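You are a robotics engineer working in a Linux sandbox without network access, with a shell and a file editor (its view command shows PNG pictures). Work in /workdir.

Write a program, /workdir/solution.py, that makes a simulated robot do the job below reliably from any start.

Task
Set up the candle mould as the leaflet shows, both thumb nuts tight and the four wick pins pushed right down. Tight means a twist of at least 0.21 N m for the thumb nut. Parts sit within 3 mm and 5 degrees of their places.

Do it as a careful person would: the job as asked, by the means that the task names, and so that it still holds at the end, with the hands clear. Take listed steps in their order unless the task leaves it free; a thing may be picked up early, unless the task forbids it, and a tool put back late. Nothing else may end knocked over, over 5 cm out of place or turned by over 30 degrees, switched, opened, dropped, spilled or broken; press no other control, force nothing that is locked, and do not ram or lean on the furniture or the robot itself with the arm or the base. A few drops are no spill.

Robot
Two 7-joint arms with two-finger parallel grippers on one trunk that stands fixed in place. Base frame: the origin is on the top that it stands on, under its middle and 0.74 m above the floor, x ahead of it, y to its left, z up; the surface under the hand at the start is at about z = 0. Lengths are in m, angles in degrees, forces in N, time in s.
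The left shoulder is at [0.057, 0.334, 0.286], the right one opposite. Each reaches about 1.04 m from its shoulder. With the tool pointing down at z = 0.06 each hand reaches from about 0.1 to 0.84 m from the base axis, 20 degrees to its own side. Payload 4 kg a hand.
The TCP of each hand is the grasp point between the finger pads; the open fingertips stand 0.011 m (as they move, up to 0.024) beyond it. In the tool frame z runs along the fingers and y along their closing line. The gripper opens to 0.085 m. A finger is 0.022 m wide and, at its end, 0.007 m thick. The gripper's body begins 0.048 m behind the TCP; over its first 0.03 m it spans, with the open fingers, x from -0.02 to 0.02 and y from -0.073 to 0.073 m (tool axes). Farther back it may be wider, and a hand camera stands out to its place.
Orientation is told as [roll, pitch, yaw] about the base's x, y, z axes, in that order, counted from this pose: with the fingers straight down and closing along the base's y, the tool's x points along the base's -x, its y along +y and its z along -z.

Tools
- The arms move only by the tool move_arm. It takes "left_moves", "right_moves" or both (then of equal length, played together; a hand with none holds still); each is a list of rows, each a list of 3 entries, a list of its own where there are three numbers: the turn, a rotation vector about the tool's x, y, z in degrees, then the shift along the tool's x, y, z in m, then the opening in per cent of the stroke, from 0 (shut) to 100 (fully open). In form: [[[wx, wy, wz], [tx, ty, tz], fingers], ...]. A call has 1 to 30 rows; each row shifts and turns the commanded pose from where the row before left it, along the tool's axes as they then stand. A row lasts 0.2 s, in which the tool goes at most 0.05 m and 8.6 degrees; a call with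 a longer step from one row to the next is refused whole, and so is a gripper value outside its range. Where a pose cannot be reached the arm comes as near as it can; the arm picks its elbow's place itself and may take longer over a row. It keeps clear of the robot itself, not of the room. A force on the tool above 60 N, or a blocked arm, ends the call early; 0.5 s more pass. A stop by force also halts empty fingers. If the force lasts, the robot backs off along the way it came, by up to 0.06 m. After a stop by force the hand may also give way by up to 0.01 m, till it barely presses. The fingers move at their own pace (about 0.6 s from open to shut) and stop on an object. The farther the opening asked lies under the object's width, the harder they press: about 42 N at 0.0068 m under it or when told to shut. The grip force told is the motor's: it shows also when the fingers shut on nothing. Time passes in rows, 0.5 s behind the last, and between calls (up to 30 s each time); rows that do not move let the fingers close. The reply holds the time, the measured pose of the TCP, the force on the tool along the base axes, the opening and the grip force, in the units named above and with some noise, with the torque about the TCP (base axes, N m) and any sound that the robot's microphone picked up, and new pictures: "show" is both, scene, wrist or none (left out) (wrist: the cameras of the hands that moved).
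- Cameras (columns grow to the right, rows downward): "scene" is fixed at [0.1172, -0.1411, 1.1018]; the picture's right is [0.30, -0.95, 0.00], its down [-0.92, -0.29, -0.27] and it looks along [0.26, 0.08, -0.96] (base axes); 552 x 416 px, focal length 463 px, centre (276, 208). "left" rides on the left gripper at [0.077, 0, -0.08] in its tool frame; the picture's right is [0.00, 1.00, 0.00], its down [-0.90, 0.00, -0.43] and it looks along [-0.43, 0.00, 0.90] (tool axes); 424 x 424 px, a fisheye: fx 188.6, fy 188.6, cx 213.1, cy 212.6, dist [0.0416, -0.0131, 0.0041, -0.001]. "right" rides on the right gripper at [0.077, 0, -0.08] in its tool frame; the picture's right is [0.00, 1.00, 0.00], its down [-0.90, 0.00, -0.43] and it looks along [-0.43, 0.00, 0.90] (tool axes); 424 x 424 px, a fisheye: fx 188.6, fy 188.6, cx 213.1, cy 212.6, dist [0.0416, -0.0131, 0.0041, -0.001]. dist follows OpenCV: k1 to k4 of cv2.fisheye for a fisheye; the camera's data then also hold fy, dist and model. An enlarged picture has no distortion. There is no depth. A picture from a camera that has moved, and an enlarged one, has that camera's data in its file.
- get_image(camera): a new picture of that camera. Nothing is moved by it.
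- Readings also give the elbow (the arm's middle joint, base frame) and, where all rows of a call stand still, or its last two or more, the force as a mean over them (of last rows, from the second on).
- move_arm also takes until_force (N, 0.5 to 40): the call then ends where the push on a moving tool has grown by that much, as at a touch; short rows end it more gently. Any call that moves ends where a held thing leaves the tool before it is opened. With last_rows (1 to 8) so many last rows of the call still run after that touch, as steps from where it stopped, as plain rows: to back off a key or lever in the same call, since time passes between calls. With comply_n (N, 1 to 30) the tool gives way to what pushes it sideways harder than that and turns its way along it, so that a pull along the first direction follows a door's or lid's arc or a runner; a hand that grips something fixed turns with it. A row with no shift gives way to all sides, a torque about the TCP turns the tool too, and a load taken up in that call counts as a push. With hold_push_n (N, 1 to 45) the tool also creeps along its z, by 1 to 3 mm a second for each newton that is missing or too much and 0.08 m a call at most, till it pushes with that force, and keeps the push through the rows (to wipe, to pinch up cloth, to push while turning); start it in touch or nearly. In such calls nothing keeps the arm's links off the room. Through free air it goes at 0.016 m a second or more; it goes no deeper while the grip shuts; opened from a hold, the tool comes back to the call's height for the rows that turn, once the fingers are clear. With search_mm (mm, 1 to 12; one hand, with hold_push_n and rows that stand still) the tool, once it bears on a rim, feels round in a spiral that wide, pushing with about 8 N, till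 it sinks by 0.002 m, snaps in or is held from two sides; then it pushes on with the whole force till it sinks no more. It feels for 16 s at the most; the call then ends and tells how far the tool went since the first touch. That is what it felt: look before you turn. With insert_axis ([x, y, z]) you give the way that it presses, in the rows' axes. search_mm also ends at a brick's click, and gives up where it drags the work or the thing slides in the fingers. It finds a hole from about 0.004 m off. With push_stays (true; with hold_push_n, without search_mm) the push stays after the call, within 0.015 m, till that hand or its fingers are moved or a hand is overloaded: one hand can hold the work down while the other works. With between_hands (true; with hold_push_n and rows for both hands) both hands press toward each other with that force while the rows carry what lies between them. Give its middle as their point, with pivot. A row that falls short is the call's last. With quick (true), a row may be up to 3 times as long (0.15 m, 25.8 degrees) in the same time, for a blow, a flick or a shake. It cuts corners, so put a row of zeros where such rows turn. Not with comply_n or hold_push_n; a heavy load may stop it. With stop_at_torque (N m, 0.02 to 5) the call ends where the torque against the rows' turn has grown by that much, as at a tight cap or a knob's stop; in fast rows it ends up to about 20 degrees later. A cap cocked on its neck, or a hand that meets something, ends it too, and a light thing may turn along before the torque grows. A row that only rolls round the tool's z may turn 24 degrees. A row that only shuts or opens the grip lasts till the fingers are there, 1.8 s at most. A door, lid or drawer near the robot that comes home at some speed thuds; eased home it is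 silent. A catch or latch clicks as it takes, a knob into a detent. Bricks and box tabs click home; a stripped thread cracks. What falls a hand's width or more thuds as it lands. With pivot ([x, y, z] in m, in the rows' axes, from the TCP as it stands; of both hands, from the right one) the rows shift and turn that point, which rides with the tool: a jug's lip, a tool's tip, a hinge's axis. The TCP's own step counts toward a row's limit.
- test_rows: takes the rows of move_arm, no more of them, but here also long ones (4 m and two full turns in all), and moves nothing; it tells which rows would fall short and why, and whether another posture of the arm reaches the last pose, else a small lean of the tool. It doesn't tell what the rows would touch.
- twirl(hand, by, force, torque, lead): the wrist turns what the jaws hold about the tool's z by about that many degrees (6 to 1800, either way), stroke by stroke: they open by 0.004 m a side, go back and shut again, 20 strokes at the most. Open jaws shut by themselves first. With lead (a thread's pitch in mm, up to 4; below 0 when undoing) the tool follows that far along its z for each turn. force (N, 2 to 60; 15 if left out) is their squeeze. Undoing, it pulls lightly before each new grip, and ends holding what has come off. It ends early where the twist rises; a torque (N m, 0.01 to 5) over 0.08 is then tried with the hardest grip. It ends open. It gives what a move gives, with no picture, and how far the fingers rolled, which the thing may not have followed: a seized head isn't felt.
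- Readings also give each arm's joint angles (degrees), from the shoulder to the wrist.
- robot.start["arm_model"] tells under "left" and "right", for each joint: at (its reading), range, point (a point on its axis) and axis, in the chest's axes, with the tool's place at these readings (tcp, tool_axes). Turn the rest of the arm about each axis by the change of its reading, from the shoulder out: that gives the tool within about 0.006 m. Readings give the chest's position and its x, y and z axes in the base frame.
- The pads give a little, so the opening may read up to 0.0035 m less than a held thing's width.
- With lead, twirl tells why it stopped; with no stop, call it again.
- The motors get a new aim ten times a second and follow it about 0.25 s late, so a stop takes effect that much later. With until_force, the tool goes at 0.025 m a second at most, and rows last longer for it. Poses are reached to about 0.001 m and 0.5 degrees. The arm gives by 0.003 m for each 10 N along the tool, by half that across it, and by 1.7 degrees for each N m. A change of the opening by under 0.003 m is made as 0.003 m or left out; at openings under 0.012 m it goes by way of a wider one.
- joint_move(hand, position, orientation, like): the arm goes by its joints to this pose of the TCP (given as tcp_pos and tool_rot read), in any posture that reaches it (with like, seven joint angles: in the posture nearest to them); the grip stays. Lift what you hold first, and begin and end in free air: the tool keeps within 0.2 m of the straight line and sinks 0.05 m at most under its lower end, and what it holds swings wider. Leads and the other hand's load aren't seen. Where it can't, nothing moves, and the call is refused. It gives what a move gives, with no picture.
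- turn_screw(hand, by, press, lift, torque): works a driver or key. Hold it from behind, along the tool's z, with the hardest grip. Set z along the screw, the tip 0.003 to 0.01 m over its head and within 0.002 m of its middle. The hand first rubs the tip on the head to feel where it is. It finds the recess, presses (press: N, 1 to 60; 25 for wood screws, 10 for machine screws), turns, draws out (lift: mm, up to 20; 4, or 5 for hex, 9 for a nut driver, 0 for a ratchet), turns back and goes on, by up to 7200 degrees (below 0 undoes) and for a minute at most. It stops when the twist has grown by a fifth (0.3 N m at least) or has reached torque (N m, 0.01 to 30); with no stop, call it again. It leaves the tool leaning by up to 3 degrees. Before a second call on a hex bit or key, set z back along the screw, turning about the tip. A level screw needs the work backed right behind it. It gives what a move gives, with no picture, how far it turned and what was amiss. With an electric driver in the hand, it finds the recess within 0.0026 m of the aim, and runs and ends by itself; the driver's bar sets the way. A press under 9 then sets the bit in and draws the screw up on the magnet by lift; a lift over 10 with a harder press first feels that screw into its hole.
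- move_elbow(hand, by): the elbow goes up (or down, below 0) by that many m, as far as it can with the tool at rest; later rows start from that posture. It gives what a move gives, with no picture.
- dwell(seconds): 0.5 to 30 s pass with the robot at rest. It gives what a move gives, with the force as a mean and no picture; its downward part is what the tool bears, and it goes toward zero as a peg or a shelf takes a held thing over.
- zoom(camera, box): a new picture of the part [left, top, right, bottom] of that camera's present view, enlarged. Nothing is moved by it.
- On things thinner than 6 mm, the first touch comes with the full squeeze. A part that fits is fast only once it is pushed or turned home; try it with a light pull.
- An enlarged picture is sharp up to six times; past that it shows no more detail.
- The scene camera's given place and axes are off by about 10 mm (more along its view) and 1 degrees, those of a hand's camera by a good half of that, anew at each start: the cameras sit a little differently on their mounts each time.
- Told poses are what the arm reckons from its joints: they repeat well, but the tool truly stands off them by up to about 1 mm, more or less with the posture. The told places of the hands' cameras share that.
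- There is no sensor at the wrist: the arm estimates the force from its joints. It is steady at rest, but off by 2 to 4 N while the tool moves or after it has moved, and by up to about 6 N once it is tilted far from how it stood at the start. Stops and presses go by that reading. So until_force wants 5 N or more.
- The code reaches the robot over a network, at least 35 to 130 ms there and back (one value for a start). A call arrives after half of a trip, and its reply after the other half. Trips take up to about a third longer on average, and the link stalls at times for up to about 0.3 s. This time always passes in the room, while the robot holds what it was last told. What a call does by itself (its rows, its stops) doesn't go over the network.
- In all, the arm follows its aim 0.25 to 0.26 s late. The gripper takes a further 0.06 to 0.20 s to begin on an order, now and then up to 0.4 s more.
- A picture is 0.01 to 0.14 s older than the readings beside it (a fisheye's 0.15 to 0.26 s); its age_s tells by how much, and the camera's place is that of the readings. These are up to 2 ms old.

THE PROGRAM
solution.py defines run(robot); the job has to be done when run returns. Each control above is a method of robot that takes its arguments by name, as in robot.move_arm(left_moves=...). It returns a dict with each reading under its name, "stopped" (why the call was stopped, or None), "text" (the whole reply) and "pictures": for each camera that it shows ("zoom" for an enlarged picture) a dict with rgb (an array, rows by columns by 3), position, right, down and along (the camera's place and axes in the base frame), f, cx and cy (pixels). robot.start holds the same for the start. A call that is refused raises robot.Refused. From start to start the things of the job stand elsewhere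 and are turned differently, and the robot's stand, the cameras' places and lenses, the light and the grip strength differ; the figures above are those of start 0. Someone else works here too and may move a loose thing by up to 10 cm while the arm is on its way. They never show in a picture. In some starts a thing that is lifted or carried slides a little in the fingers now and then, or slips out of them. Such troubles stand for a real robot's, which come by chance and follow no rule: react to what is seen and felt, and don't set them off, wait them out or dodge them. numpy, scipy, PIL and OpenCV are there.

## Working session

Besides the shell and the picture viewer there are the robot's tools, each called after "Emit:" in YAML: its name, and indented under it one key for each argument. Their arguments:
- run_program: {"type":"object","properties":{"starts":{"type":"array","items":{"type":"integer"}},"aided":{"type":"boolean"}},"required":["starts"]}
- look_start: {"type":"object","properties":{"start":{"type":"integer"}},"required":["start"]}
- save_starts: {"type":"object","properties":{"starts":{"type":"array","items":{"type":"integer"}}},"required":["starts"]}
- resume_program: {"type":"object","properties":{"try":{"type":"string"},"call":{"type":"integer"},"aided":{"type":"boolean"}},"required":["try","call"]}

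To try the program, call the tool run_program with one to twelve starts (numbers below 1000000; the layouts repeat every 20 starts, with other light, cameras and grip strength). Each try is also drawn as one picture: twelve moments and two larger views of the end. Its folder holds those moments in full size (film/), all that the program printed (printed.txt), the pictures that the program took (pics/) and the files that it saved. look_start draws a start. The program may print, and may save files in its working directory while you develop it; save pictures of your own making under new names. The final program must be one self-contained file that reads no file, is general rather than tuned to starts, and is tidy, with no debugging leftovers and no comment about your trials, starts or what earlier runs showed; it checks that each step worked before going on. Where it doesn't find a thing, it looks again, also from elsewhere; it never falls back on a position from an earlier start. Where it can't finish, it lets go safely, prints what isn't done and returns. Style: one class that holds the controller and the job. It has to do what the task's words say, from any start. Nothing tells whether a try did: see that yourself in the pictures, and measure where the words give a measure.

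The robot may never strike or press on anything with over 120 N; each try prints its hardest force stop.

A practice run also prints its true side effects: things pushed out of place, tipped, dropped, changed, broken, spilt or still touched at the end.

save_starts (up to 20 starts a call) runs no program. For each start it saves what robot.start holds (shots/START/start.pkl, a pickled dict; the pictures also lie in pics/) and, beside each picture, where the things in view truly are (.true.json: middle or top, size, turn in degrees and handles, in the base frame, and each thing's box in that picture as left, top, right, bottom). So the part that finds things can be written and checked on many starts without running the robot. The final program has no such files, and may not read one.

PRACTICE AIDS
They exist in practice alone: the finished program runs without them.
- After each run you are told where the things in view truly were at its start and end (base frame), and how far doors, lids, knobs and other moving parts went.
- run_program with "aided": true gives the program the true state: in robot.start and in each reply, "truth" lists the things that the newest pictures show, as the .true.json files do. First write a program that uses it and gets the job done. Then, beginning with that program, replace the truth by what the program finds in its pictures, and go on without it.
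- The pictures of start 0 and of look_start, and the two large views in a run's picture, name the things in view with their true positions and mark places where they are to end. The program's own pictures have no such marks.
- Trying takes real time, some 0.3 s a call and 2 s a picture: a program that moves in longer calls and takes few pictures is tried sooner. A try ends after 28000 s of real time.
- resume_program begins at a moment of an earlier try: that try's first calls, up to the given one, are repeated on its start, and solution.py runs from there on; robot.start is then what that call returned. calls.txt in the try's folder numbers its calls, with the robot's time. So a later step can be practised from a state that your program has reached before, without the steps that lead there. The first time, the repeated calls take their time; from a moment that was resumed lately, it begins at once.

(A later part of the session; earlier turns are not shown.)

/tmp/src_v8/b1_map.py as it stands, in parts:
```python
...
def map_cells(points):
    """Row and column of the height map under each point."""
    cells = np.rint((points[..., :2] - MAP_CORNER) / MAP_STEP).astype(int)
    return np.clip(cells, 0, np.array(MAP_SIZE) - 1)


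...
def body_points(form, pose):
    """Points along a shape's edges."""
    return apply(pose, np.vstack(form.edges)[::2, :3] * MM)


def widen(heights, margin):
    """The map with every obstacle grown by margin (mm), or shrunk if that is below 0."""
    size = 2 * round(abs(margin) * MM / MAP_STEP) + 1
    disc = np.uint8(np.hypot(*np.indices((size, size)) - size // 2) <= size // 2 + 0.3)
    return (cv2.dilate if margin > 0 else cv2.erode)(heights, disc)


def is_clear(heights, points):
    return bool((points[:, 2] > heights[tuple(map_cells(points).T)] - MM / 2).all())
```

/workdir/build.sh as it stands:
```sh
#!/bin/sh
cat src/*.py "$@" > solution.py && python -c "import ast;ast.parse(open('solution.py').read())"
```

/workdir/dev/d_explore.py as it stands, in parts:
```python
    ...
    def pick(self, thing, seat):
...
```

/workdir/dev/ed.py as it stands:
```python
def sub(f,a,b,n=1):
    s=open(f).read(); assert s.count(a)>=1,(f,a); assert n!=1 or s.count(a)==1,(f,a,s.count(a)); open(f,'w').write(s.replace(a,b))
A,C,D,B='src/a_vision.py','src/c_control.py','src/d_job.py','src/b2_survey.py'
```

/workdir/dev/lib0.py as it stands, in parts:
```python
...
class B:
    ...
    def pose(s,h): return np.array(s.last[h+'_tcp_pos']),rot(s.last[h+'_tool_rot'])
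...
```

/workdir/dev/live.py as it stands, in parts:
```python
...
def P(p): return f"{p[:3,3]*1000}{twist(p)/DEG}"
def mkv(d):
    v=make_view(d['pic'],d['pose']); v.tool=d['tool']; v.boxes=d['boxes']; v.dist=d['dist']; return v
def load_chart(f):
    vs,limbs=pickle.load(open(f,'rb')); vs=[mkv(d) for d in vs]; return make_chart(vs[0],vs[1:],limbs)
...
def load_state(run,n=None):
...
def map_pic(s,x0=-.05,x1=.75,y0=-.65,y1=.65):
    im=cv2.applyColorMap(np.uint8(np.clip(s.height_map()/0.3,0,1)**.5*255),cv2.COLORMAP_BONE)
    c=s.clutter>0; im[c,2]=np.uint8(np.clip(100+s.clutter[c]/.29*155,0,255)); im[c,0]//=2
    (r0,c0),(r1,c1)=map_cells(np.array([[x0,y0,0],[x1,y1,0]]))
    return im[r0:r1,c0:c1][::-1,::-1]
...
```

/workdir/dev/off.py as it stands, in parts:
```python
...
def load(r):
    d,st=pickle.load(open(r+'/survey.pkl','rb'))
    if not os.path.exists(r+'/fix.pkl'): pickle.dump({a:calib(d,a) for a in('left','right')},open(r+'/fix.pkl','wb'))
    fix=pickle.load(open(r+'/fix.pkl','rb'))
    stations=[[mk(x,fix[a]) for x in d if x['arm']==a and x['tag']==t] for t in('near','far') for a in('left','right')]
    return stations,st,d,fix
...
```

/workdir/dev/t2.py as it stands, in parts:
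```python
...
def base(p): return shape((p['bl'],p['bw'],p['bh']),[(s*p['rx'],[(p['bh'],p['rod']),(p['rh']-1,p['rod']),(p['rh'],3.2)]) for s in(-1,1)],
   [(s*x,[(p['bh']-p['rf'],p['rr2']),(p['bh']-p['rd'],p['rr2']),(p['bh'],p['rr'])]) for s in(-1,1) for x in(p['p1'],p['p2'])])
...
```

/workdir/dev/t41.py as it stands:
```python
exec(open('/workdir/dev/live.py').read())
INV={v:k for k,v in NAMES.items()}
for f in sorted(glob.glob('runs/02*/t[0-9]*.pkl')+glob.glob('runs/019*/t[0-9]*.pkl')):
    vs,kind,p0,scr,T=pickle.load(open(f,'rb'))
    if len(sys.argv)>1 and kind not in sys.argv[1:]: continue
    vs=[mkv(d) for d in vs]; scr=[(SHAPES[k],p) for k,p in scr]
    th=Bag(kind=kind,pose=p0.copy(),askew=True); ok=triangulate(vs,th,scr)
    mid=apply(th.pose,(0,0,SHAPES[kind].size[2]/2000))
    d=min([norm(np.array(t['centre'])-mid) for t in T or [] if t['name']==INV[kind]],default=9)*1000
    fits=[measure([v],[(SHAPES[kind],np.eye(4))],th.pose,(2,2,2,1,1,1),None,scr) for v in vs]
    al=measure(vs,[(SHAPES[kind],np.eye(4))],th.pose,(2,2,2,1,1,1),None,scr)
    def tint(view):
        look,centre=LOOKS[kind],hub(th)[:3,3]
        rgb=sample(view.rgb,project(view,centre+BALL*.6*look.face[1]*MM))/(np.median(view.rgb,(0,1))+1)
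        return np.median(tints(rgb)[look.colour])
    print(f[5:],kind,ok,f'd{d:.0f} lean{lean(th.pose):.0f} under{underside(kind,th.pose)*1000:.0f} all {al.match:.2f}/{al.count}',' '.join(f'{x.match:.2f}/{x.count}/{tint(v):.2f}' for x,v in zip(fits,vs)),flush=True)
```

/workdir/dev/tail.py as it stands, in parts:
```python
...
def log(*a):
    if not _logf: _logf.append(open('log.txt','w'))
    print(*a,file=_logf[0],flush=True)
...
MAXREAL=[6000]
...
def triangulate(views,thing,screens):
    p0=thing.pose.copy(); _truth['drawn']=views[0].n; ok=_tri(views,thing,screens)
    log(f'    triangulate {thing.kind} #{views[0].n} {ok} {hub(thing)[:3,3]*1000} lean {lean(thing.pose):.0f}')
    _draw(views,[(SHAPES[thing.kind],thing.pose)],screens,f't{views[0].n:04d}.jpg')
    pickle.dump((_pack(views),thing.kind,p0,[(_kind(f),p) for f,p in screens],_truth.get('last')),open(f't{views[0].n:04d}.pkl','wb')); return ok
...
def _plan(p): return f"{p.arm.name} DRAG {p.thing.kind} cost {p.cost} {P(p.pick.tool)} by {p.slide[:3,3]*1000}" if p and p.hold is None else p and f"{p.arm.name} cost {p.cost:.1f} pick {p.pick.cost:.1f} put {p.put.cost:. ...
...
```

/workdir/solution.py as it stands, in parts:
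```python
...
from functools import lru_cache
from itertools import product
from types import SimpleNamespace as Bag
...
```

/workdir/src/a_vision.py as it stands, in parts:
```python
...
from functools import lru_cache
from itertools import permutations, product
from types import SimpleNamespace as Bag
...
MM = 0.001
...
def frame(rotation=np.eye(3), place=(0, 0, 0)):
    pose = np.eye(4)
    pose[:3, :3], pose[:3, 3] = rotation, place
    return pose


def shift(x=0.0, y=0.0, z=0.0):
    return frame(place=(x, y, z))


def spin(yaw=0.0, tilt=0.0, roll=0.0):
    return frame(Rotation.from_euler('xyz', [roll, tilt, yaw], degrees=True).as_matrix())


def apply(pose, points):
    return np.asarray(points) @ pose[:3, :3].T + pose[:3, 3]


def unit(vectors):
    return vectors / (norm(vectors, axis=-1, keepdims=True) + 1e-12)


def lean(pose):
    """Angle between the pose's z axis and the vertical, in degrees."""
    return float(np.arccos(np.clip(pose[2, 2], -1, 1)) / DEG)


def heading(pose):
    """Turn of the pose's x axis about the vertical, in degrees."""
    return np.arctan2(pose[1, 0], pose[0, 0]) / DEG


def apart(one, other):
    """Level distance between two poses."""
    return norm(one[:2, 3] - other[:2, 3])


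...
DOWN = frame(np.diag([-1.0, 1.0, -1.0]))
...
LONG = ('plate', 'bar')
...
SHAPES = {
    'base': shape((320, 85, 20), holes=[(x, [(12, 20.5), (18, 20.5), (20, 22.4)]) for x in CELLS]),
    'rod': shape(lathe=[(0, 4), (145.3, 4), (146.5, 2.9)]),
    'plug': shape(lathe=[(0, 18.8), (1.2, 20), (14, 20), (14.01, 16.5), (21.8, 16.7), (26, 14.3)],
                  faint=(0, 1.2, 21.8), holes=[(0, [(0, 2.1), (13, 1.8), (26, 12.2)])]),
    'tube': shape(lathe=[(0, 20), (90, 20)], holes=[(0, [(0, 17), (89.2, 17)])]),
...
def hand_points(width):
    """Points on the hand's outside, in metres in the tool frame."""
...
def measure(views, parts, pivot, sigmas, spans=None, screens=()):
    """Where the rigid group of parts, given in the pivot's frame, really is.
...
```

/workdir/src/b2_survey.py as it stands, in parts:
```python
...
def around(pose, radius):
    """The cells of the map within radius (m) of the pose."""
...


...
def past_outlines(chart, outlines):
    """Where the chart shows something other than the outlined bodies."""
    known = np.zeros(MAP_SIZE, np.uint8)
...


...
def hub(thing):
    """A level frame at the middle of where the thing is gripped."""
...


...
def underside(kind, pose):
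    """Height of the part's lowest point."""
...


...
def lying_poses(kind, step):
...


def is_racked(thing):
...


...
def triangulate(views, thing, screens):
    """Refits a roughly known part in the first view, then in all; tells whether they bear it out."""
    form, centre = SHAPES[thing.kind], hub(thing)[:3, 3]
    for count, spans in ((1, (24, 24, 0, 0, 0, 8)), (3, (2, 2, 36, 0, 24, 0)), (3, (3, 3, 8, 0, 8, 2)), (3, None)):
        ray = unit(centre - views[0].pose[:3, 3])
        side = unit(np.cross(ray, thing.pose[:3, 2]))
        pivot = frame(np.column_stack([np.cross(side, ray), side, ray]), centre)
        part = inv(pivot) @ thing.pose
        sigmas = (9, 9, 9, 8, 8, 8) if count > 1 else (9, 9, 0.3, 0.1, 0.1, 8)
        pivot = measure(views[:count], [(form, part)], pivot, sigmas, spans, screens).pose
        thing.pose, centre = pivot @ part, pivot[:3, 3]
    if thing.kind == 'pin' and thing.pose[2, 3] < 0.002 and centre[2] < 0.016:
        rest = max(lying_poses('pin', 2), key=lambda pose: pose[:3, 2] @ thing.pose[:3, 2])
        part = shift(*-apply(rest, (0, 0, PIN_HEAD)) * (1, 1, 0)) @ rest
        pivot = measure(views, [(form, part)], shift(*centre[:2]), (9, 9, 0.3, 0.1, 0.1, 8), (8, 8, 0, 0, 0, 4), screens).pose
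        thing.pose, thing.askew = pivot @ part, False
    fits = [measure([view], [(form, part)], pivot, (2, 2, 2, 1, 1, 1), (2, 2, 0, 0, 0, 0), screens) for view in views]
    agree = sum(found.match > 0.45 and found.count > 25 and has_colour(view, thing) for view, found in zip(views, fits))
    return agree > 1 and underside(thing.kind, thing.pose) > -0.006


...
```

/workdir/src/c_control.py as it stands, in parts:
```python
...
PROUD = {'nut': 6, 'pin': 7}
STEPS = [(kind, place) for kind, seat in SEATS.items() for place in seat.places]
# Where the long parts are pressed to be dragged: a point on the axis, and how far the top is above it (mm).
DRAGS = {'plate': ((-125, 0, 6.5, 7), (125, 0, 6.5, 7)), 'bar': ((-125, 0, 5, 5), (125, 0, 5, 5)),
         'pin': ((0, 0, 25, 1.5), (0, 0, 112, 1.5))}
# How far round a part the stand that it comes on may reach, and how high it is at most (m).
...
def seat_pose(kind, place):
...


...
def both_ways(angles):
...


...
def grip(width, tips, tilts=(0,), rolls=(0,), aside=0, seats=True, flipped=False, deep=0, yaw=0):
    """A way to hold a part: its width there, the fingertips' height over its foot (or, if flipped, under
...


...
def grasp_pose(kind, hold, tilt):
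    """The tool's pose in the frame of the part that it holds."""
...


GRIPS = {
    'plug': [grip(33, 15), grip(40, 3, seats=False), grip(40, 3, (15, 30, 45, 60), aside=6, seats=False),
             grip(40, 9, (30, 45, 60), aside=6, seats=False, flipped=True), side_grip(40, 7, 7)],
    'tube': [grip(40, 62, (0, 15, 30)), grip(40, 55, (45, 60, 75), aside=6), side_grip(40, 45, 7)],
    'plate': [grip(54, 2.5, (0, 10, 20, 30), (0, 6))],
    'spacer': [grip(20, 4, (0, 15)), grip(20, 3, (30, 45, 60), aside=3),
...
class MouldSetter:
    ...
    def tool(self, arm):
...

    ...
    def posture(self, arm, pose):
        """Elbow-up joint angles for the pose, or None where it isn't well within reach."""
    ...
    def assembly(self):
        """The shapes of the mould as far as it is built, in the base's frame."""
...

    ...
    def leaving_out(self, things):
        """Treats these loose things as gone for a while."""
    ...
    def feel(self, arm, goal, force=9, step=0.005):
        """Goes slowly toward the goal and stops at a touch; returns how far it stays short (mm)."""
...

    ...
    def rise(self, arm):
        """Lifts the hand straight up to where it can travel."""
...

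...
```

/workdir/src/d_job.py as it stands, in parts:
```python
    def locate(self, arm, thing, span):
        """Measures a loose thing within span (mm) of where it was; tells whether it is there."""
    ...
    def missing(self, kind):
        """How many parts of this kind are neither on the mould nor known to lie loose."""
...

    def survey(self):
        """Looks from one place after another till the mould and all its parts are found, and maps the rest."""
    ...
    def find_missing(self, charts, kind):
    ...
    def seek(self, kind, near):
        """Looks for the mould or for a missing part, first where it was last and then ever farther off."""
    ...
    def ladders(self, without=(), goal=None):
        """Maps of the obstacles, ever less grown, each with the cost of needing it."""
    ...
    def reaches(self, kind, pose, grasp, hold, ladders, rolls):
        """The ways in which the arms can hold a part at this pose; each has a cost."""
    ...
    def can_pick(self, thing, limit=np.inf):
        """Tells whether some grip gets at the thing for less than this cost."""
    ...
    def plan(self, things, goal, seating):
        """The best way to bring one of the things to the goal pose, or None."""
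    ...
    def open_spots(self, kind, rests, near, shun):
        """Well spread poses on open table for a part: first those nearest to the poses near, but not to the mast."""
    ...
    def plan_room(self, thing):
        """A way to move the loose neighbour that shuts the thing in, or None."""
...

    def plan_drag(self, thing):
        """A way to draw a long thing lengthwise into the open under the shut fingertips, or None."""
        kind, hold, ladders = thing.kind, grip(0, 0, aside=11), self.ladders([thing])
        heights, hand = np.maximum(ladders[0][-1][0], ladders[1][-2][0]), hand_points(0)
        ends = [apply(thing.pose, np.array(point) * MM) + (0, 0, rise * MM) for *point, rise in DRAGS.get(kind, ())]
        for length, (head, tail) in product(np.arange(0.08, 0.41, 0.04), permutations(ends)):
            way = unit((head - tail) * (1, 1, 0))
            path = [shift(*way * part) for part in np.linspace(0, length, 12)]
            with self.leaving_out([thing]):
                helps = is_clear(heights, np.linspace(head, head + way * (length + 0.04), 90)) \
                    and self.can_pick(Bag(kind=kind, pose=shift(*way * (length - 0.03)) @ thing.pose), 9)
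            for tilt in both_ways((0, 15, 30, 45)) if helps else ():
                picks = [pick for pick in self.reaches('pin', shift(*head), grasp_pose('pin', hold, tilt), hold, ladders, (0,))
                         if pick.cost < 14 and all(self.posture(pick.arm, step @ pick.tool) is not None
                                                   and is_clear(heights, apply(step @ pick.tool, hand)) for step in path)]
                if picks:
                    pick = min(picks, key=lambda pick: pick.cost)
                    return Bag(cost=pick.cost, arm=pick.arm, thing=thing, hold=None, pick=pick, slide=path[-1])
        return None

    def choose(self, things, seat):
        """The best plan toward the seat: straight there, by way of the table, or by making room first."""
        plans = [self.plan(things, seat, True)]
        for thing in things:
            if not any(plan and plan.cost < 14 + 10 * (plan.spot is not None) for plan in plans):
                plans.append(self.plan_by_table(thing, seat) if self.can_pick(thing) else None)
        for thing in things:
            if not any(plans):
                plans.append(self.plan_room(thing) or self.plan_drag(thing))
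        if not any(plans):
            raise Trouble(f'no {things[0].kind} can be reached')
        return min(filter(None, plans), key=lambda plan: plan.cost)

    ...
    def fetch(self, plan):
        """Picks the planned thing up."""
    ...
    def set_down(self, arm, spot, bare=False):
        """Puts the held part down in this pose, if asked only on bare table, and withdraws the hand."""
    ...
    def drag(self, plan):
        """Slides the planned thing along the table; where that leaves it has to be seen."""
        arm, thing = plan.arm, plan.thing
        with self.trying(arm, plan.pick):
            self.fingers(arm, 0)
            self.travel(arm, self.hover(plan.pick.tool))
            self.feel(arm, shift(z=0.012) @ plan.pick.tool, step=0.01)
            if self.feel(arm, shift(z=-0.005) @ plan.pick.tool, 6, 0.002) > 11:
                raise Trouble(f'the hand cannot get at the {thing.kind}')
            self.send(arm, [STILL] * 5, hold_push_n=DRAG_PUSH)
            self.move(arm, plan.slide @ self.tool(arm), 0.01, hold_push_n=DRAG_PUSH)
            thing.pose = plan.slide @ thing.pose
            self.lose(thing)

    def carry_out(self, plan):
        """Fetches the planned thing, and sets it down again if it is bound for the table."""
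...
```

```bash
cd /workdir && cat > /tmp/e2.py <<'E'
exec(open('dev/ed.py').read())
s=open(B).read()
i=s.index("    if thing.kind == 'pin' and thing.pose[2, 3] < 0.002"); j=s.index("    fits = [measure([view], [(form, part)], pivot, (2, 2, 2")
blk=s[i:j]; s=s[:i]+s[j:]
k="    return agree > 1 and underside(thing.kind, thing.pose) > -0.006\n"
blk=blk.replace("thing.pose[2, 3] < 0.002 and centre[2] < 0.016","-0.02 < thing.pose[2, 3] < 0.002 and 0 < centre[2] < 0.016")
blk=blk.replace("        rest = max","        # The height of its thin tip is hard to see, but it can only lie on the table.\n        rest = max")
s=s.replace(k,blk+k); open(B,'w').write(s)
E
python /tmp/e2.py; python dev/t41.py 2>&1 | grep "True\|d[0-9] \|d[12][0-9] " | cut -c1-150
```

```text
020_start100/t0281.pkl plug True d2 lean179 under-2 all 0.98/329 0.96/109/0.31 0.98/111/0.29 1.00/108/0.29
020_start100/t1130.pkl pin False d18 lean162 under-20 all 0.39/125 0.66/83/-0.23 0.26/18/0.08 0.42/53/-0.19
020_start126/t0648.pkl nut True d9000 lean66 under-1 all 0.58/227 0.66/83/0.25 0.57/78/0.25 0.64/83/0.26
020_start136/t0931.pkl pin True d1 lean103 under-1 all 0.67/346 0.80/148/0.88 0.65/139/0.95 0.60/72/0.73
020_start138/t0719.pkl pin True d2 lean88 under-0 all 0.61/264 0.65/103/1.19 0.48/84/1.02 0.79/77/1.09
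020_start138/t0735.pkl pin True d23 lean90 under20 all 0.69/272 0.75/145/0.77 0.68/130/0.72 1.00/10/0.52
020_start138/t0808.pkl pin True d2 lean88 under-0 all 0.59/243 0.63/100/1.24 0.51/91/1.03 0.77/56/0.74
020_start139/t0620.pkl pin True d2 lean88 under2 all 0.72/337 0.79/112/0.86 0.72/123/0.71 0.68/104/0.83
020_start139/t1281.pkl pin True d2 lean88 under-0 all 0.71/355 0.63/107/0.94 0.62/100/0.96 0.63/107/0.95
020_start149/t0689.pkl pin False d21 lean88 under-8 all 0.45/214 0.45/69/-0.25 0.57/83/-0.31 0.47/84/-0.32
020_start149/t0701.pkl pin False d26 lean123 under-32 all 0.23/116 0.28/41/0.48 0.26/48/0.88 0.20/33/0.64
020_start149/t0713.pkl pin False d26 lean26 under-71 all 0.19/52 0.29/33/0.21 0.09/7/-0.07 0.11/9/-0.08
020_start149/t1314.pkl pin True d1 lean88 under-0 all 0.54/281 0.58/97/0.53 0.61/95/0.66 0.50/100/0.56
020_start149/t1338.pkl pin False d26 lean104 under-21 all 0.32/142 0.26/36/0.27 0.38/55/0.29 0.29/46/0.26
021_start142/t0246.pkl plug True d2 lean0 under10 all 0.71/741 0.87/300/0.33 0.73/260/0.34 0.83/280/0.34
021_start142/t0955.pkl pin True d2 lean88 under0 all 0.41/212 0.36/71/0.85 0.50/81/0.81 0.42/69/0.86
021_start142/t0971.pkl pin False d10 lean88 under-0 all 0.42/225 0.40/77/0.80 0.44/76/1.10 0.53/89/0.71
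021_start142/t1074.pkl pin False d26 lean50 under-52 all 0.38/126 0.22/27/1.08 0.51/71/0.43 0.33/22/0.04
021_start142/t1090.pkl pin True d3 lean88 under-0 all 0.44/249 0.56/96/0.92 0.44/80/0.81 0.48/102/0.74
021_start142/t1148.pkl pin False d13 lean110 under-28 all 0.31/164 0.42/70/-0.26 0.28/48/-0.29 0.27/50/-0.22
021_start142/t1311.pkl pin False d5 lean91 under-6 all 0.43/227 0.40/78/-0.19 0.43/70/-0.15 0.49/85/-0.32
021_start148/t0138.pkl plug True d2 lean0 under20 all 0.68/653 0.92/272/0.32 0.89/297/0.34 0.33/111/0.34
021_start148/t0203.pkl plug True d2 lean102 under-2 all 0.80/309 0.95/120/0.30 0.96/129/0.32 0.98/125/0.25
```

```bash
cd /workdir && cat > dev/t42.py <<'E'
exec(open('/workdir/dev/live.py').read())
def tryit(s,kind,x,things=None):
    seat=shift(z=PROUD.get(kind,0)*MM)@s.base@seat_pose(kind,x)
    things=things or [t for t in s.loose if t.kind==kind]
    for k in range(5):
        t0=time.process_time()
        try: p=s.choose(things,seat)
        except Trouble as e: print('   ',e,f'{time.process_time()-t0:.0f}s'); return
        if p.hold is None:
            print('    DRAG',p.arm.name,p.cost,P(p.pick.tool),'lean',round(lean(p.pick.tool@DOWN)),p.slide[:3,3]*1000,f'{time.process_time()-t0:.0f}s',flush=True); p.thing.pose=p.slide@p.thing.pose; continue
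        print('   ',p.arm.name,f'cost {p.cost:.1f} pick {p.pick.cost:.1f} w{p.hold.width} tips {p.hold.tips} tilt {p.tilt} yaw {p.hold.yaw}',p.thing.kind,p.spot is not None and (p.spot[:3,3]*1000,round(lean(p.spot))),f'{time.process_time()-t0:.0f}s',flush=True)
        if p.spot is None: return
        p.thing.pose=p.spot@p.put.turned
w=sys.argv[1:]
if '136' in w:
    s=load_state('021_start136',675); tryit(s,'nut',137.5)
if '145' in w:
    s=load_state('021_start145'); tryit(s,'plate',0)
if '148' in w:
    s=load_state('021_start148',679); s.arms[0].held=s.arms[1].held=None; charts=[]
    stack=[body_points(form,s.base@place) for form,place in s.assembly()[1:]]
    for n in (689,699,712,722,736,746,759,772,782,794):
        charts.append(load_chart(f'runs/021_start148/chart{n:04d}.pkl')); charts[-1].seen&=past_outlines(charts[-1],stack)
        if len(charts)>1:
            s.find_missing(charts,'bar'); print(n,[(P(t.pose),round(t.evidence,2)) for t in s.loose if t.kind=='bar'])
            if not s.missing('bar'): break
    tryit(s,'bar',0)
if '142' in w:
    s=load_state('021_start142',sorted(int(f[-8:-4]) for f in glob.glob('runs/021_start142/state*') if int(f[-8:-4])<955)[-1])
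    vs,kind,p0,scr,T=pickle.load(open('runs/021_start142/t0955.pkl','rb'))
    th=Bag(kind=kind,pose=p0.copy(),askew=True); print(triangulate([mkv(d) for d in vs],th,[(SHAPES[k],p) for k,p in scr]),P(th.pose))
    s.loose.append(th); s.clutter[around(hub(th),.025)]=0; tryit(s,'pin',-30,[th])
E
(python dev/t42.py 136 142 > /tmp/o1 2>&1 &) ; python dev/t42.py 145 148; sleep 60; cat /tmp/o1
```

```text
    DRAG left 1.0 [ 275.7 -132.4   47.2][  61.6 -169.1   -0. ] lean 0 [  11.  -159.6   -0. ] 4s
    left cost 5.4 pick 2.5 w54 tips 2.5 tilt 0 yaw 0 plate False 1s
699 []
712 []
722 []
736 []
746 []
759 [('[433.6  67.1   3.6][-0.7  0.7 92.7]', np.float64(1.9))]
    DRAG left 7.0 [433.9 199.1  36.6][  58.  -124.5   24. ] lean 45 [-11.1 239.7  -0. ] 4s
    left cost 0.4 pick 0.0 w20 tips 1 tilt 0 yaw 0 bar False 1s
    left cost 30.6 pick 0.0 w30 tips 2 tilt 45 yaw 0 nut (array([463.3, 193.4,  15. ]), 90) 53s
    left cost 19.3 pick 2.0 w30 tips 2 tilt -45 yaw 0 nut (array([383. , 313.2,   0. ]), 0) 15s
    left cost 1.4 pick 0.0 w30 tips 5 tilt 0 yaw 0 nut False 1s
True [ 486.8 -165.1    1.6][-78.9  59.7  82. ]
    no pin can be reached 7s
```

```bash
cd /workdir && cat >> dev/t42.py <<'E'
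    if 'pic' in w:
        im=np.ascontiguousarray(map_pic(s,.25,.7,-.4,.15)); cv2.imwrite('v/a.png',cv2.resize(im,None,fx=4,fy=4,interpolation=0))
        lad=s.ladders([th])
        for hold in GRIPS['pin']:
            for tilt in both_ways(hold.tilts):
                g=grasp_pose('pin',hold,tilt); best=None
                for yaw in range(0,360,10):
                    tool=th.pose@spin(yaw)@g; pts=apply(tool,np.vstack([hand_points(hold.width),hand_points(hold.width+12)]))
                    d=[(pts[:,2]-l[-1][0][tuple(map_cells(pts).T)]) for l in lad]; n=sum((x<-.0005).sum() for x in d)
                    if best is None or n<best[0]: best=(n,yaw,round(lean(tool@DOWN)),[pts[x.argmin()]*1000 for x in d],[(x<-.0005).sum() for x in d],[s.posture(a,tool) is not None for a in s.arms])
                print(hold.width,hold.tips,tilt,best)
E
python dev/t42.py 142 pic | cut -c1-220 | sed 's/np.int64//g; s/array//g'
```

```text
True [ 486.8 -165.1    1.6][-78.9  59.7  82. ]
    no pin can be reached 6s
14 138 0 ((19378), 300, 88, [([412.2, 156.4, -48.2]), ([412. ,  40.1, -56.8])], [(12207), (7171)], [True, False])
14 138 -15 ((9212), 20, 74, [([408.4,  78.5, -13.4]), ([425.5,  83.6, -19.9])], [(8380), (832)], [False, False])
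14 138 15 ((11594), 190, 73, [([408.3,  92.1, -57.1]), ([420.9,  95.8, -59.4])], [(9825), (1769)], [False, False])
14 135 -60 ((693), 30, 40, [([421.5, -20.3,  19.2]), ([458.1, -12.4,  -8.2])], [(650), (43)], [True, True])
14 135 60 ((873), 210, 40, [([421.5, -20.3,  19.2]), ([458.1, -12.4,  -8.2])], [(830), (43)], [True, True])
14 135 75 ((436), 210, 32, [([420.6,  -4.7,  55.4]), ([459.2, -10. ,  -5.2])], [(412), (24)], [True, True])
14 135 -75 ((472), 30, 32, [([420.6,  -4.7,  55.4]), ([459.2, -10. ,  -5.2])], [(448), (24)], [True, True])
14 134 90 ((566), 200, 20, [([421.7, -21.5,  19.2]), ([467.3, -31.1,  -3. ])], [(547), (19)], [True, True])
14 134 -90 ((566), 20, 20, [([421.7, -21.5,  19.2]), ([467.3, -31.1,  -3. ])], [(547), (19)], [True, True])
3 99 90 ((273), 200, 20, [([420.2, -52.6,  84.2]), ([472. , -66.2,  -2. ])], [(265), (8)], [True, True])
3 99 -90 ((273), 20, 20, [([420.2, -52.6,  84.2]), ([472. , -66.2,  -2. ])], [(265), (8)], [True, True])
3 59 90 ((149), 190, 10, [([418.6, -94.3,  76.2]), ([ 484.1, -104.4,   -0.7])], [(147), (2)], [True, True])
3 59 -90 ((149), 10, 10, [([418.6, -94.3,  76.2]), ([ 484.1, -104.4,   -0.7])], [(147), (2)], [True, True])
3 24 90 ((42), 180, 2, [([ 526.9, -139.1,   38.5]), ([ 466.3, -145.9,    0.9])], [(42), (0)], [True, True])
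3 24 -90 ((42), 0, 2, [([ 526.9, -139.1,   38.5]), ([ 466.3, -145.9,    0.9])], [(42), (0)], [True, True])
```

View /workdir/v/a.png

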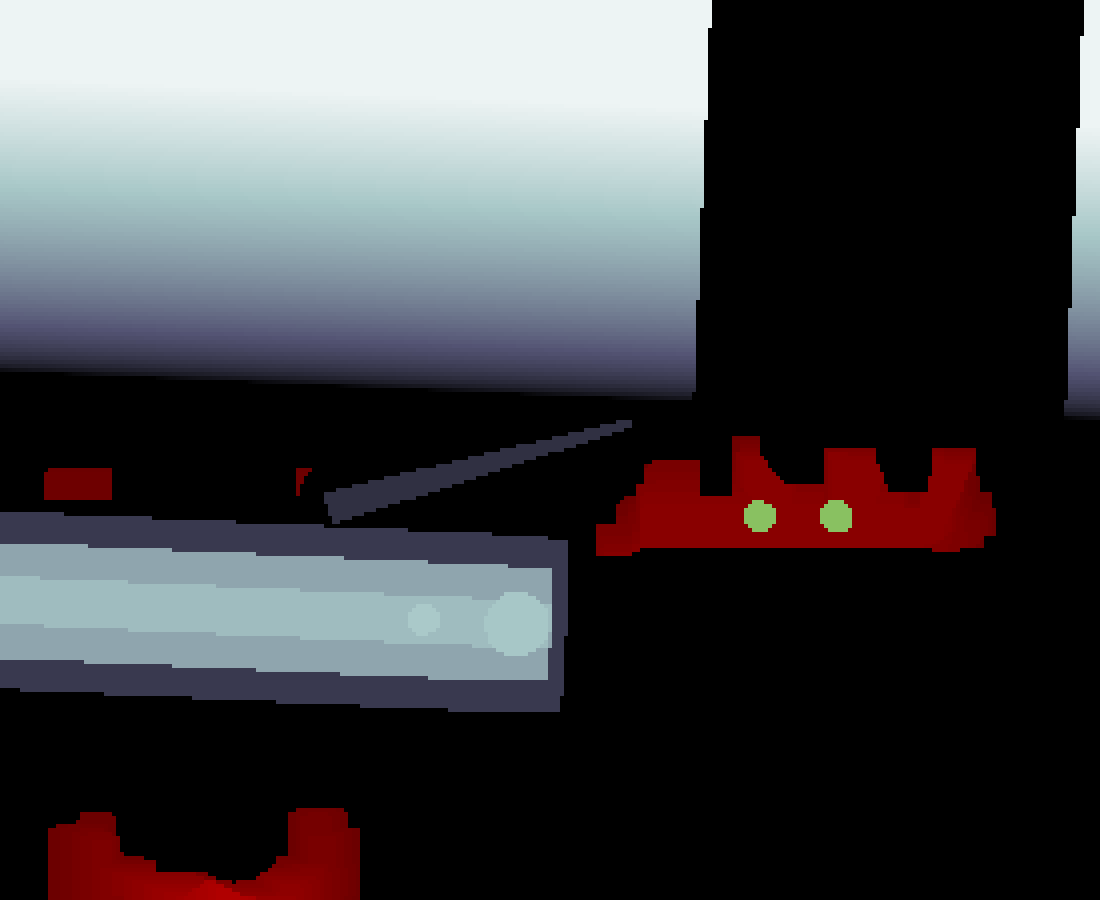

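```bash
cd /workdir && cat > /tmp/e3.py <<'E'
exec(open('dev/ed.py').read())
s=open(D).read()
i=s.index("    def plan_drag("); j=s.index("    def choose(")
s=s[:i]+'''    def plan_drag(self, thing):
        """A way to draw a long thing lengthwise into the open under the shut fingertips, or None."""
        kind, hold, ladders = thing.kind, grip(0, 0, aside=11), self.ladders([thing])
        heights, hand = np.maximum(ladders[0][-1][0], ladders[1][-2][0]), hand_points(0)
        cores, outline = widen(heights, -6), body_points(SHAPES[kind], thing.pose) + (0, 0, 0.003)
        ends = [apply(thing.pose, np.array(point) * MM) + (0, 0, rise * MM) for *point, rise in DRAGS.get(kind, ())]
        for veer, length, (head, tail) in product((0, -15, 15), np.arange(0.08, 0.41, 0.04), permutations(ends)):
            way = apply(spin(veer), unit((head - tail) * (1, 1, 0)))
            path = [shift(*way * part) for part in np.arange(0, length + MM, 0.01)]
            front = outline[norm(outline - head, axis=1) < 0.045]
            with self.leaving_out([thing]):
                helps = all(is_clear(cores, apply(step, front)) for step in path) \\
                    and self.can_pick(Bag(kind=kind, pose=path[-3] @ thing.pose), 14)
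            for tilt in both_ways((0, 15, 30, 45)) if helps else ():
                picks = self.reaches('pin', shift(*head), grasp_pose('pin', hold, tilt), hold, ladders, (0,))
                for pick in sorted(picks, key=lambda pick: pick.cost):
                    if pick.cost < 14 and all(self.posture(pick.arm, step @ pick.tool) is not None
                                              and is_clear(heights, apply(step @ pick.tool, hand)) for step in path):
                        return Bag(cost=pick.cost, arm=pick.arm, thing=thing, hold=None, pick=pick, slide=path[-1])
        return None

'''+s[j:]
open(D,'w').write(s)
E
python /tmp/e3.py; sed -i 's/s.loose.append(th); s.clutter/s.loose=[th]; s.clutter/' dev/t42.py; (python dev/t42.py 142 > /tmp/o1 2>&1 &) ; python dev/t42.py 145 148 | tail -5; sleep 20; cat /tmp/o1
```

```text
736 []
746 []
759 [('[433.6  67.1   3.6][-0.7  0.7 92.7]', np.float64(1.9))]
    DRAG left 7.0 [433.9 199.1  36.6][  58.  -124.5   24. ] lean 45 [-11.1 239.7   0. ] 4s
    left cost 0.4 pick 0.0 w20 tips 1 tilt 0 yaw 0 bar False 1s
True [ 486.8 -165.1    1.6][-78.9  59.7  82. ]
    no pin can be reached 18s
```

```bash
cd /workdir && cat >> dev/t42.py <<'E'
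    if 'dbg' in w:
        thing=th; kind='pin'; ladders=s.ladders([thing]); heights=np.maximum(ladders[0][-1][0], ladders[1][-2][0]); hand=hand_points(0); hold=grip(0,0,aside=11)
        cores, outline = widen(heights, -6), body_points(SHAPES[kind], thing.pose) + (0, 0, 0.003)
        ends = [apply(thing.pose, np.array(point) * MM) + (0, 0, rise * MM) for *point, rise in DRAGS.get(kind, ())]
        for veer, (head, tail),length in product((0, -15, 15), permutations(ends), np.arange(0.08, 0.41, 0.08)):
            way = apply(spin(veer), unit((head - tail) * (1, 1, 0)))
            path = [shift(*way * part) for part in np.arange(0, length + MM, 0.01)]
            front = outline[norm(outline - head, axis=1) < 0.045]
            with s.leaving_out([thing]):
                a=all(is_clear(cores, apply(step, front)) for step in path)
                p=Bag(kind=kind, pose=path[-3] @ thing.pose)
                print(veer,head*1000,length,a,a and (s.can_pick(p,14),s.can_pick(p)))
        for tilt in both_ways((0,15,30,45)): print(tilt,[(p.arm.name[0],p.cost,round(heading(p.tool@DOWN))) for p in s.reaches('pin', shift(*ends[0]), grasp_pose('pin', hold, tilt), hold, ladders, (0,))][:6])
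E
python dev/t42.py 142 dbg | sed 's/np.float64//g' | cut -c1-200
```

```text
True [ 486.8 -165.1    1.6][-78.9  59.7  82. ]
    no pin can be reached 17s
0 [ 480.  -141.1    4.1] 0.08 True (False, False)
0 [ 480.  -141.1    4.1] 0.16 True (False, True)
0 [ 480.  -141.1    4.1] 0.24 False False
0 [ 480.  -141.1    4.1] 0.32 False False
0 [ 480.  -141.1    4.1] 0.4 False False
0 [456.3 -57.4   7.4] 0.08 False False
0 [456.3 -57.4   7.4] 0.16 False False
0 [456.3 -57.4   7.4] 0.24 False False
0 [456.3 -57.4   7.4] 0.32 False False
0 [456.3 -57.4   7.4] 0.4 False False
-15 [ 480.  -141.1    4.1] 0.08 True (False, False)
-15 [ 480.  -141.1    4.1] 0.16 True (False, True)
-15 [ 480.  -141.1    4.1] 0.24 True (True, True)
-15 [ 480.  -141.1    4.1] 0.32 False False
-15 [ 480.  -141.1    4.1] 0.4 False False
-15 [456.3 -57.4   7.4] 0.08 True (False, False)
-15 [456.3 -57.4   7.4] 0.16 False False
-15 [456.3 -57.4   7.4] 0.24 False False
-15 [456.3 -57.4   7.4] 0.32 False False
-15 [456.3 -57.4   7.4] 0.4 False False
15 [ 480.  -141.1    4.1] 0.08 True (False, False)
15 [ 480.  -141.1    4.1] 0.16 True (True, True)
15 [ 480.  -141.1    4.1] 0.24 True (True, True)
15 [ 480.  -141.1    4.1] 0.32 False False
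15 [ 480.  -141.1    4.1] 0.4 False False
15 [456.3 -57.4   7.4] 0.08 False False
15 [456.3 -57.4   7.4] 0.16 False False
15 [456.3 -57.4   7.4] 0.24 False False
15 [456.3 -57.4   7.4] 0.32 False False
15 [456.3 -57.4   7.4] 0.4 False False
0 [('l', (13.0), 30)]
15 []
-15 []
-30 [('r', (37.0), 70)]
30 [('r', (21.0), -110)]
45 []
-45 []
```

```bash
cd /workdir && cat > /tmp/e3.py <<'E'
exec(open('dev/ed.py').read())
s=open(D).read()
i=s.index("    def plan_drag("); j=s.index("    def choose(")
s=s[:i]+'''    def plan_drag(self, thing):
        """A way to slide a long thing lengthwise into the open under the shut fingertips, or None."""
        kind, hold, ladders = thing.kind, grip(0, 0, aside=11), self.ladders([thing])
        heights, hand = np.maximum(ladders[0][-1][0], ladders[1][-2][0]), hand_points(0)
        cores, outline = widen(heights, -6), body_points(SHAPES[kind], thing.pose) + (0, 0, 0.003)
        points = [apply(thing.pose, np.array(point) * MM) + (0, 0, rise * MM) for *point, rise in DRAGS[kind]]
        picks = [(point, pick) for point, tilt in product(points, both_ways((0, 15, 30, 45)))
                 for pick in self.reaches('pin', shift(*point), grasp_pose('pin', hold, tilt), hold, ladders, (0,))]
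        for veer, length in product((0, 180, -15, 15, 165, 195), np.arange(0.08, 0.41, 0.04)) if picks else ():
            way = apply(spin(veer), unit((points[0] - points[-1]) * (1, 1, 0)))
            path = [shift(*way * part) for part in np.arange(0, length + MM, 0.01)]
            front = outline[outline @ way > (outline @ way).max() - 0.04]
            with self.leaving_out([thing]):
                helps = all(is_clear(cores, apply(step, front)) for step in path) \\
                    and self.can_pick(Bag(kind=kind, pose=path[-3] @ thing.pose), 14)
            ranks = [(pick.cost + lean(pick.tool @ DOWN) / 10 - 40 * point @ way, pick) for point, pick in picks * helps]
            for cost, pick in sorted(ranks, key=lambda pair: pair[0]):
                if all(self.posture(pick.arm, step @ pick.tool) is not None
                       and is_clear(heights, apply(step @ pick.tool, hand)) for step in path[::-2]):
                    return Bag(cost=cost, arm=pick.arm, thing=thing, hold=None, pick=pick, slide=path[-1])
        return None

'''+s[j:]
open(D,'w').write(s)
sub(D,"plans.append(self.plan_room(thing) or self.plan_drag(thing))","plans.append(self.plan_room(thing) or thing.kind in DRAGS and self.plan_drag(thing))")
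sub(C,"'pin': ((0, 0, 25, 1.5), (0, 0, 112, 1.5))}","'pin': ((0, 0, 20, 1.5), (0, 0, 50, 1.5), (0, 0, 80, 1.5), (0, 0, 112, 1.5))}")
sub(C,"# Where the long parts are pressed to be dragged: a point on the axis, and how far the top is above it (mm).","# Where the long parts may be pressed to drag them: points on the axis, and how far the top is above them (mm).")
sub(A,"from itertools import permutations, product","from itertools import product")
E
python /tmp/e3.py; (python dev/t42.py 142 > /tmp/o1 2>&1 &) ; python dev/t42.py 145 148 | grep -v "^[0-9]"; sleep 20; cat /tmp/o1
```

```text
    DRAG right -2.9562259554340513 [258.5 116.9  55.1][ 61.6 169.1   0. ] lean 0 [-11.  159.6   0. ] 4s
    right cost 5.8 pick 1.0 w54 tips 2.5 tilt -10 yaw 0 plate False 1s
    DRAG left 4.62086731306455 [433.9 199.1  36.6][  58.  -124.5   24. ] lean 45 [-11.1 239.7   0. ] 4s
    left cost 0.4 pick 0.0 w20 tips 1 tilt 0 yaw 0 bar False 0s
True [ 486.8 -165.1    1.6][-78.9  59.7  82. ]
    no pin can be reached 18s
```

```bash
cd /workdir && cat > /tmp/e4.py <<'E'
exec(open('dev/ed.py').read())
sub(D,'''            self.feel(arm, shift(z=0.012) @ plan.pick.tool, step=0.01)
            if self.feel(arm, shift(z=-0.005) @ plan.pick.tool, 6, 0.002) > 11:
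''','''            point = inv(thing.pose) @ plan.pick.tool
            self.locate(arm, thing, 12)
            touch = frame(plan.pick.tool[:3, :3], (thing.pose @ point)[:3, 3])
            self.feel(arm, shift(z=0.012) @ touch, step=0.01)
            if self.feel(arm, shift(z=-0.005) @ touch, 6, 0.002) > 11:
''')
E
python /tmp/e4.py; cat > dev/x_drag.py <<'E'
START=int(os.getcwd().split('start')[-1]); MAXREAL[0]=1500
def truth(s,k,tag):
    r=s.robot.get_image(camera='scene'); r2=[s.robot.get_image(camera=a.name) for a in s.arms]
    log('TRUTH',tag,{(t['name'],tuple(t.get('centre')),t.get('yaw'),t.get('tilt')) for x in [r]+r2 for t in x['truth'] if k in t['name']})
def job(s):
    kind,mode={150:('bar',0),151:('plate',0),152:('pin',1),153:('pin',-1),154:('plate',2),155:('bar',45),156:('pin',30)}[START]
    s.survey(); th=[t for t in s.loose if t.kind==kind][0]; seat=s.base@seat_pose(kind,0 if kind in LONG else 30)
    if mode==2:
        side=np.sign(apply(inv(s.base),th.pose[:3,3])[1]); spot=s.base@shift(y=side*.056,z=.02)
        p=s.plan([th],shift(z=.1)@spot,False); s.fetch(p); s.set_down(p.arm,spot@p.put.turned); s.loose=[t for t in s.loose if t is not th]; s.seek(kind,spot)
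        th=[t for t in s.loose if t.kind==kind][0]
    else:
        rests=[spin(90),spin(0)] if kind in LONG else lying_poses('pin',90)
        for spot in s.open_spots(kind,rests,(th.pose,),()):
            p=s.plan([th],spot,False)
            if not p: continue
            with s.leaving_out([th]):
                t2=Bag(kind=kind,pose=spot); s.loose.append(t2); ok=s.plan_drag(t2)
            if ok: break
        log('  choose',_plan(p)); s.carry_out(p)
    cp=s.can_pick; s.can_pick=lambda t,l=0: apart(t.pose,th.pose)>(.09 if mode!=2 else .16)
    if mode in(45,30):
        bw=globals()['both_ways']; globals()['both_ways']=lambda a: bw((mode,) if a==(0,15,30,45) else a)
    if mode==-1: DRAGS['pin']=DRAGS['pin'][::-1]
    for k in range(2):
        p=s.plan_drag(th); log('  choose',_plan(p)); truth(s,kind,'before')
        try: s.carry_out(p)
        except Trouble as e: log('!!',e)
        s.rise(p.arm); truth(s,kind,'after'); log('expected',hub(th)[:3,3]*1000)
        while s.lost: s.seek(*s.lost.pop())
        th=[t for t in s.loose if t.kind==kind and (kind!='pin' or not is_racked(t))][0]; log('found',hub(th)[:3,3]*1000,P(th.pose))
        if mode==2: break
E
sh build.sh dev/tail.py dev/x_drag.py
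```

```text
(no output)
```

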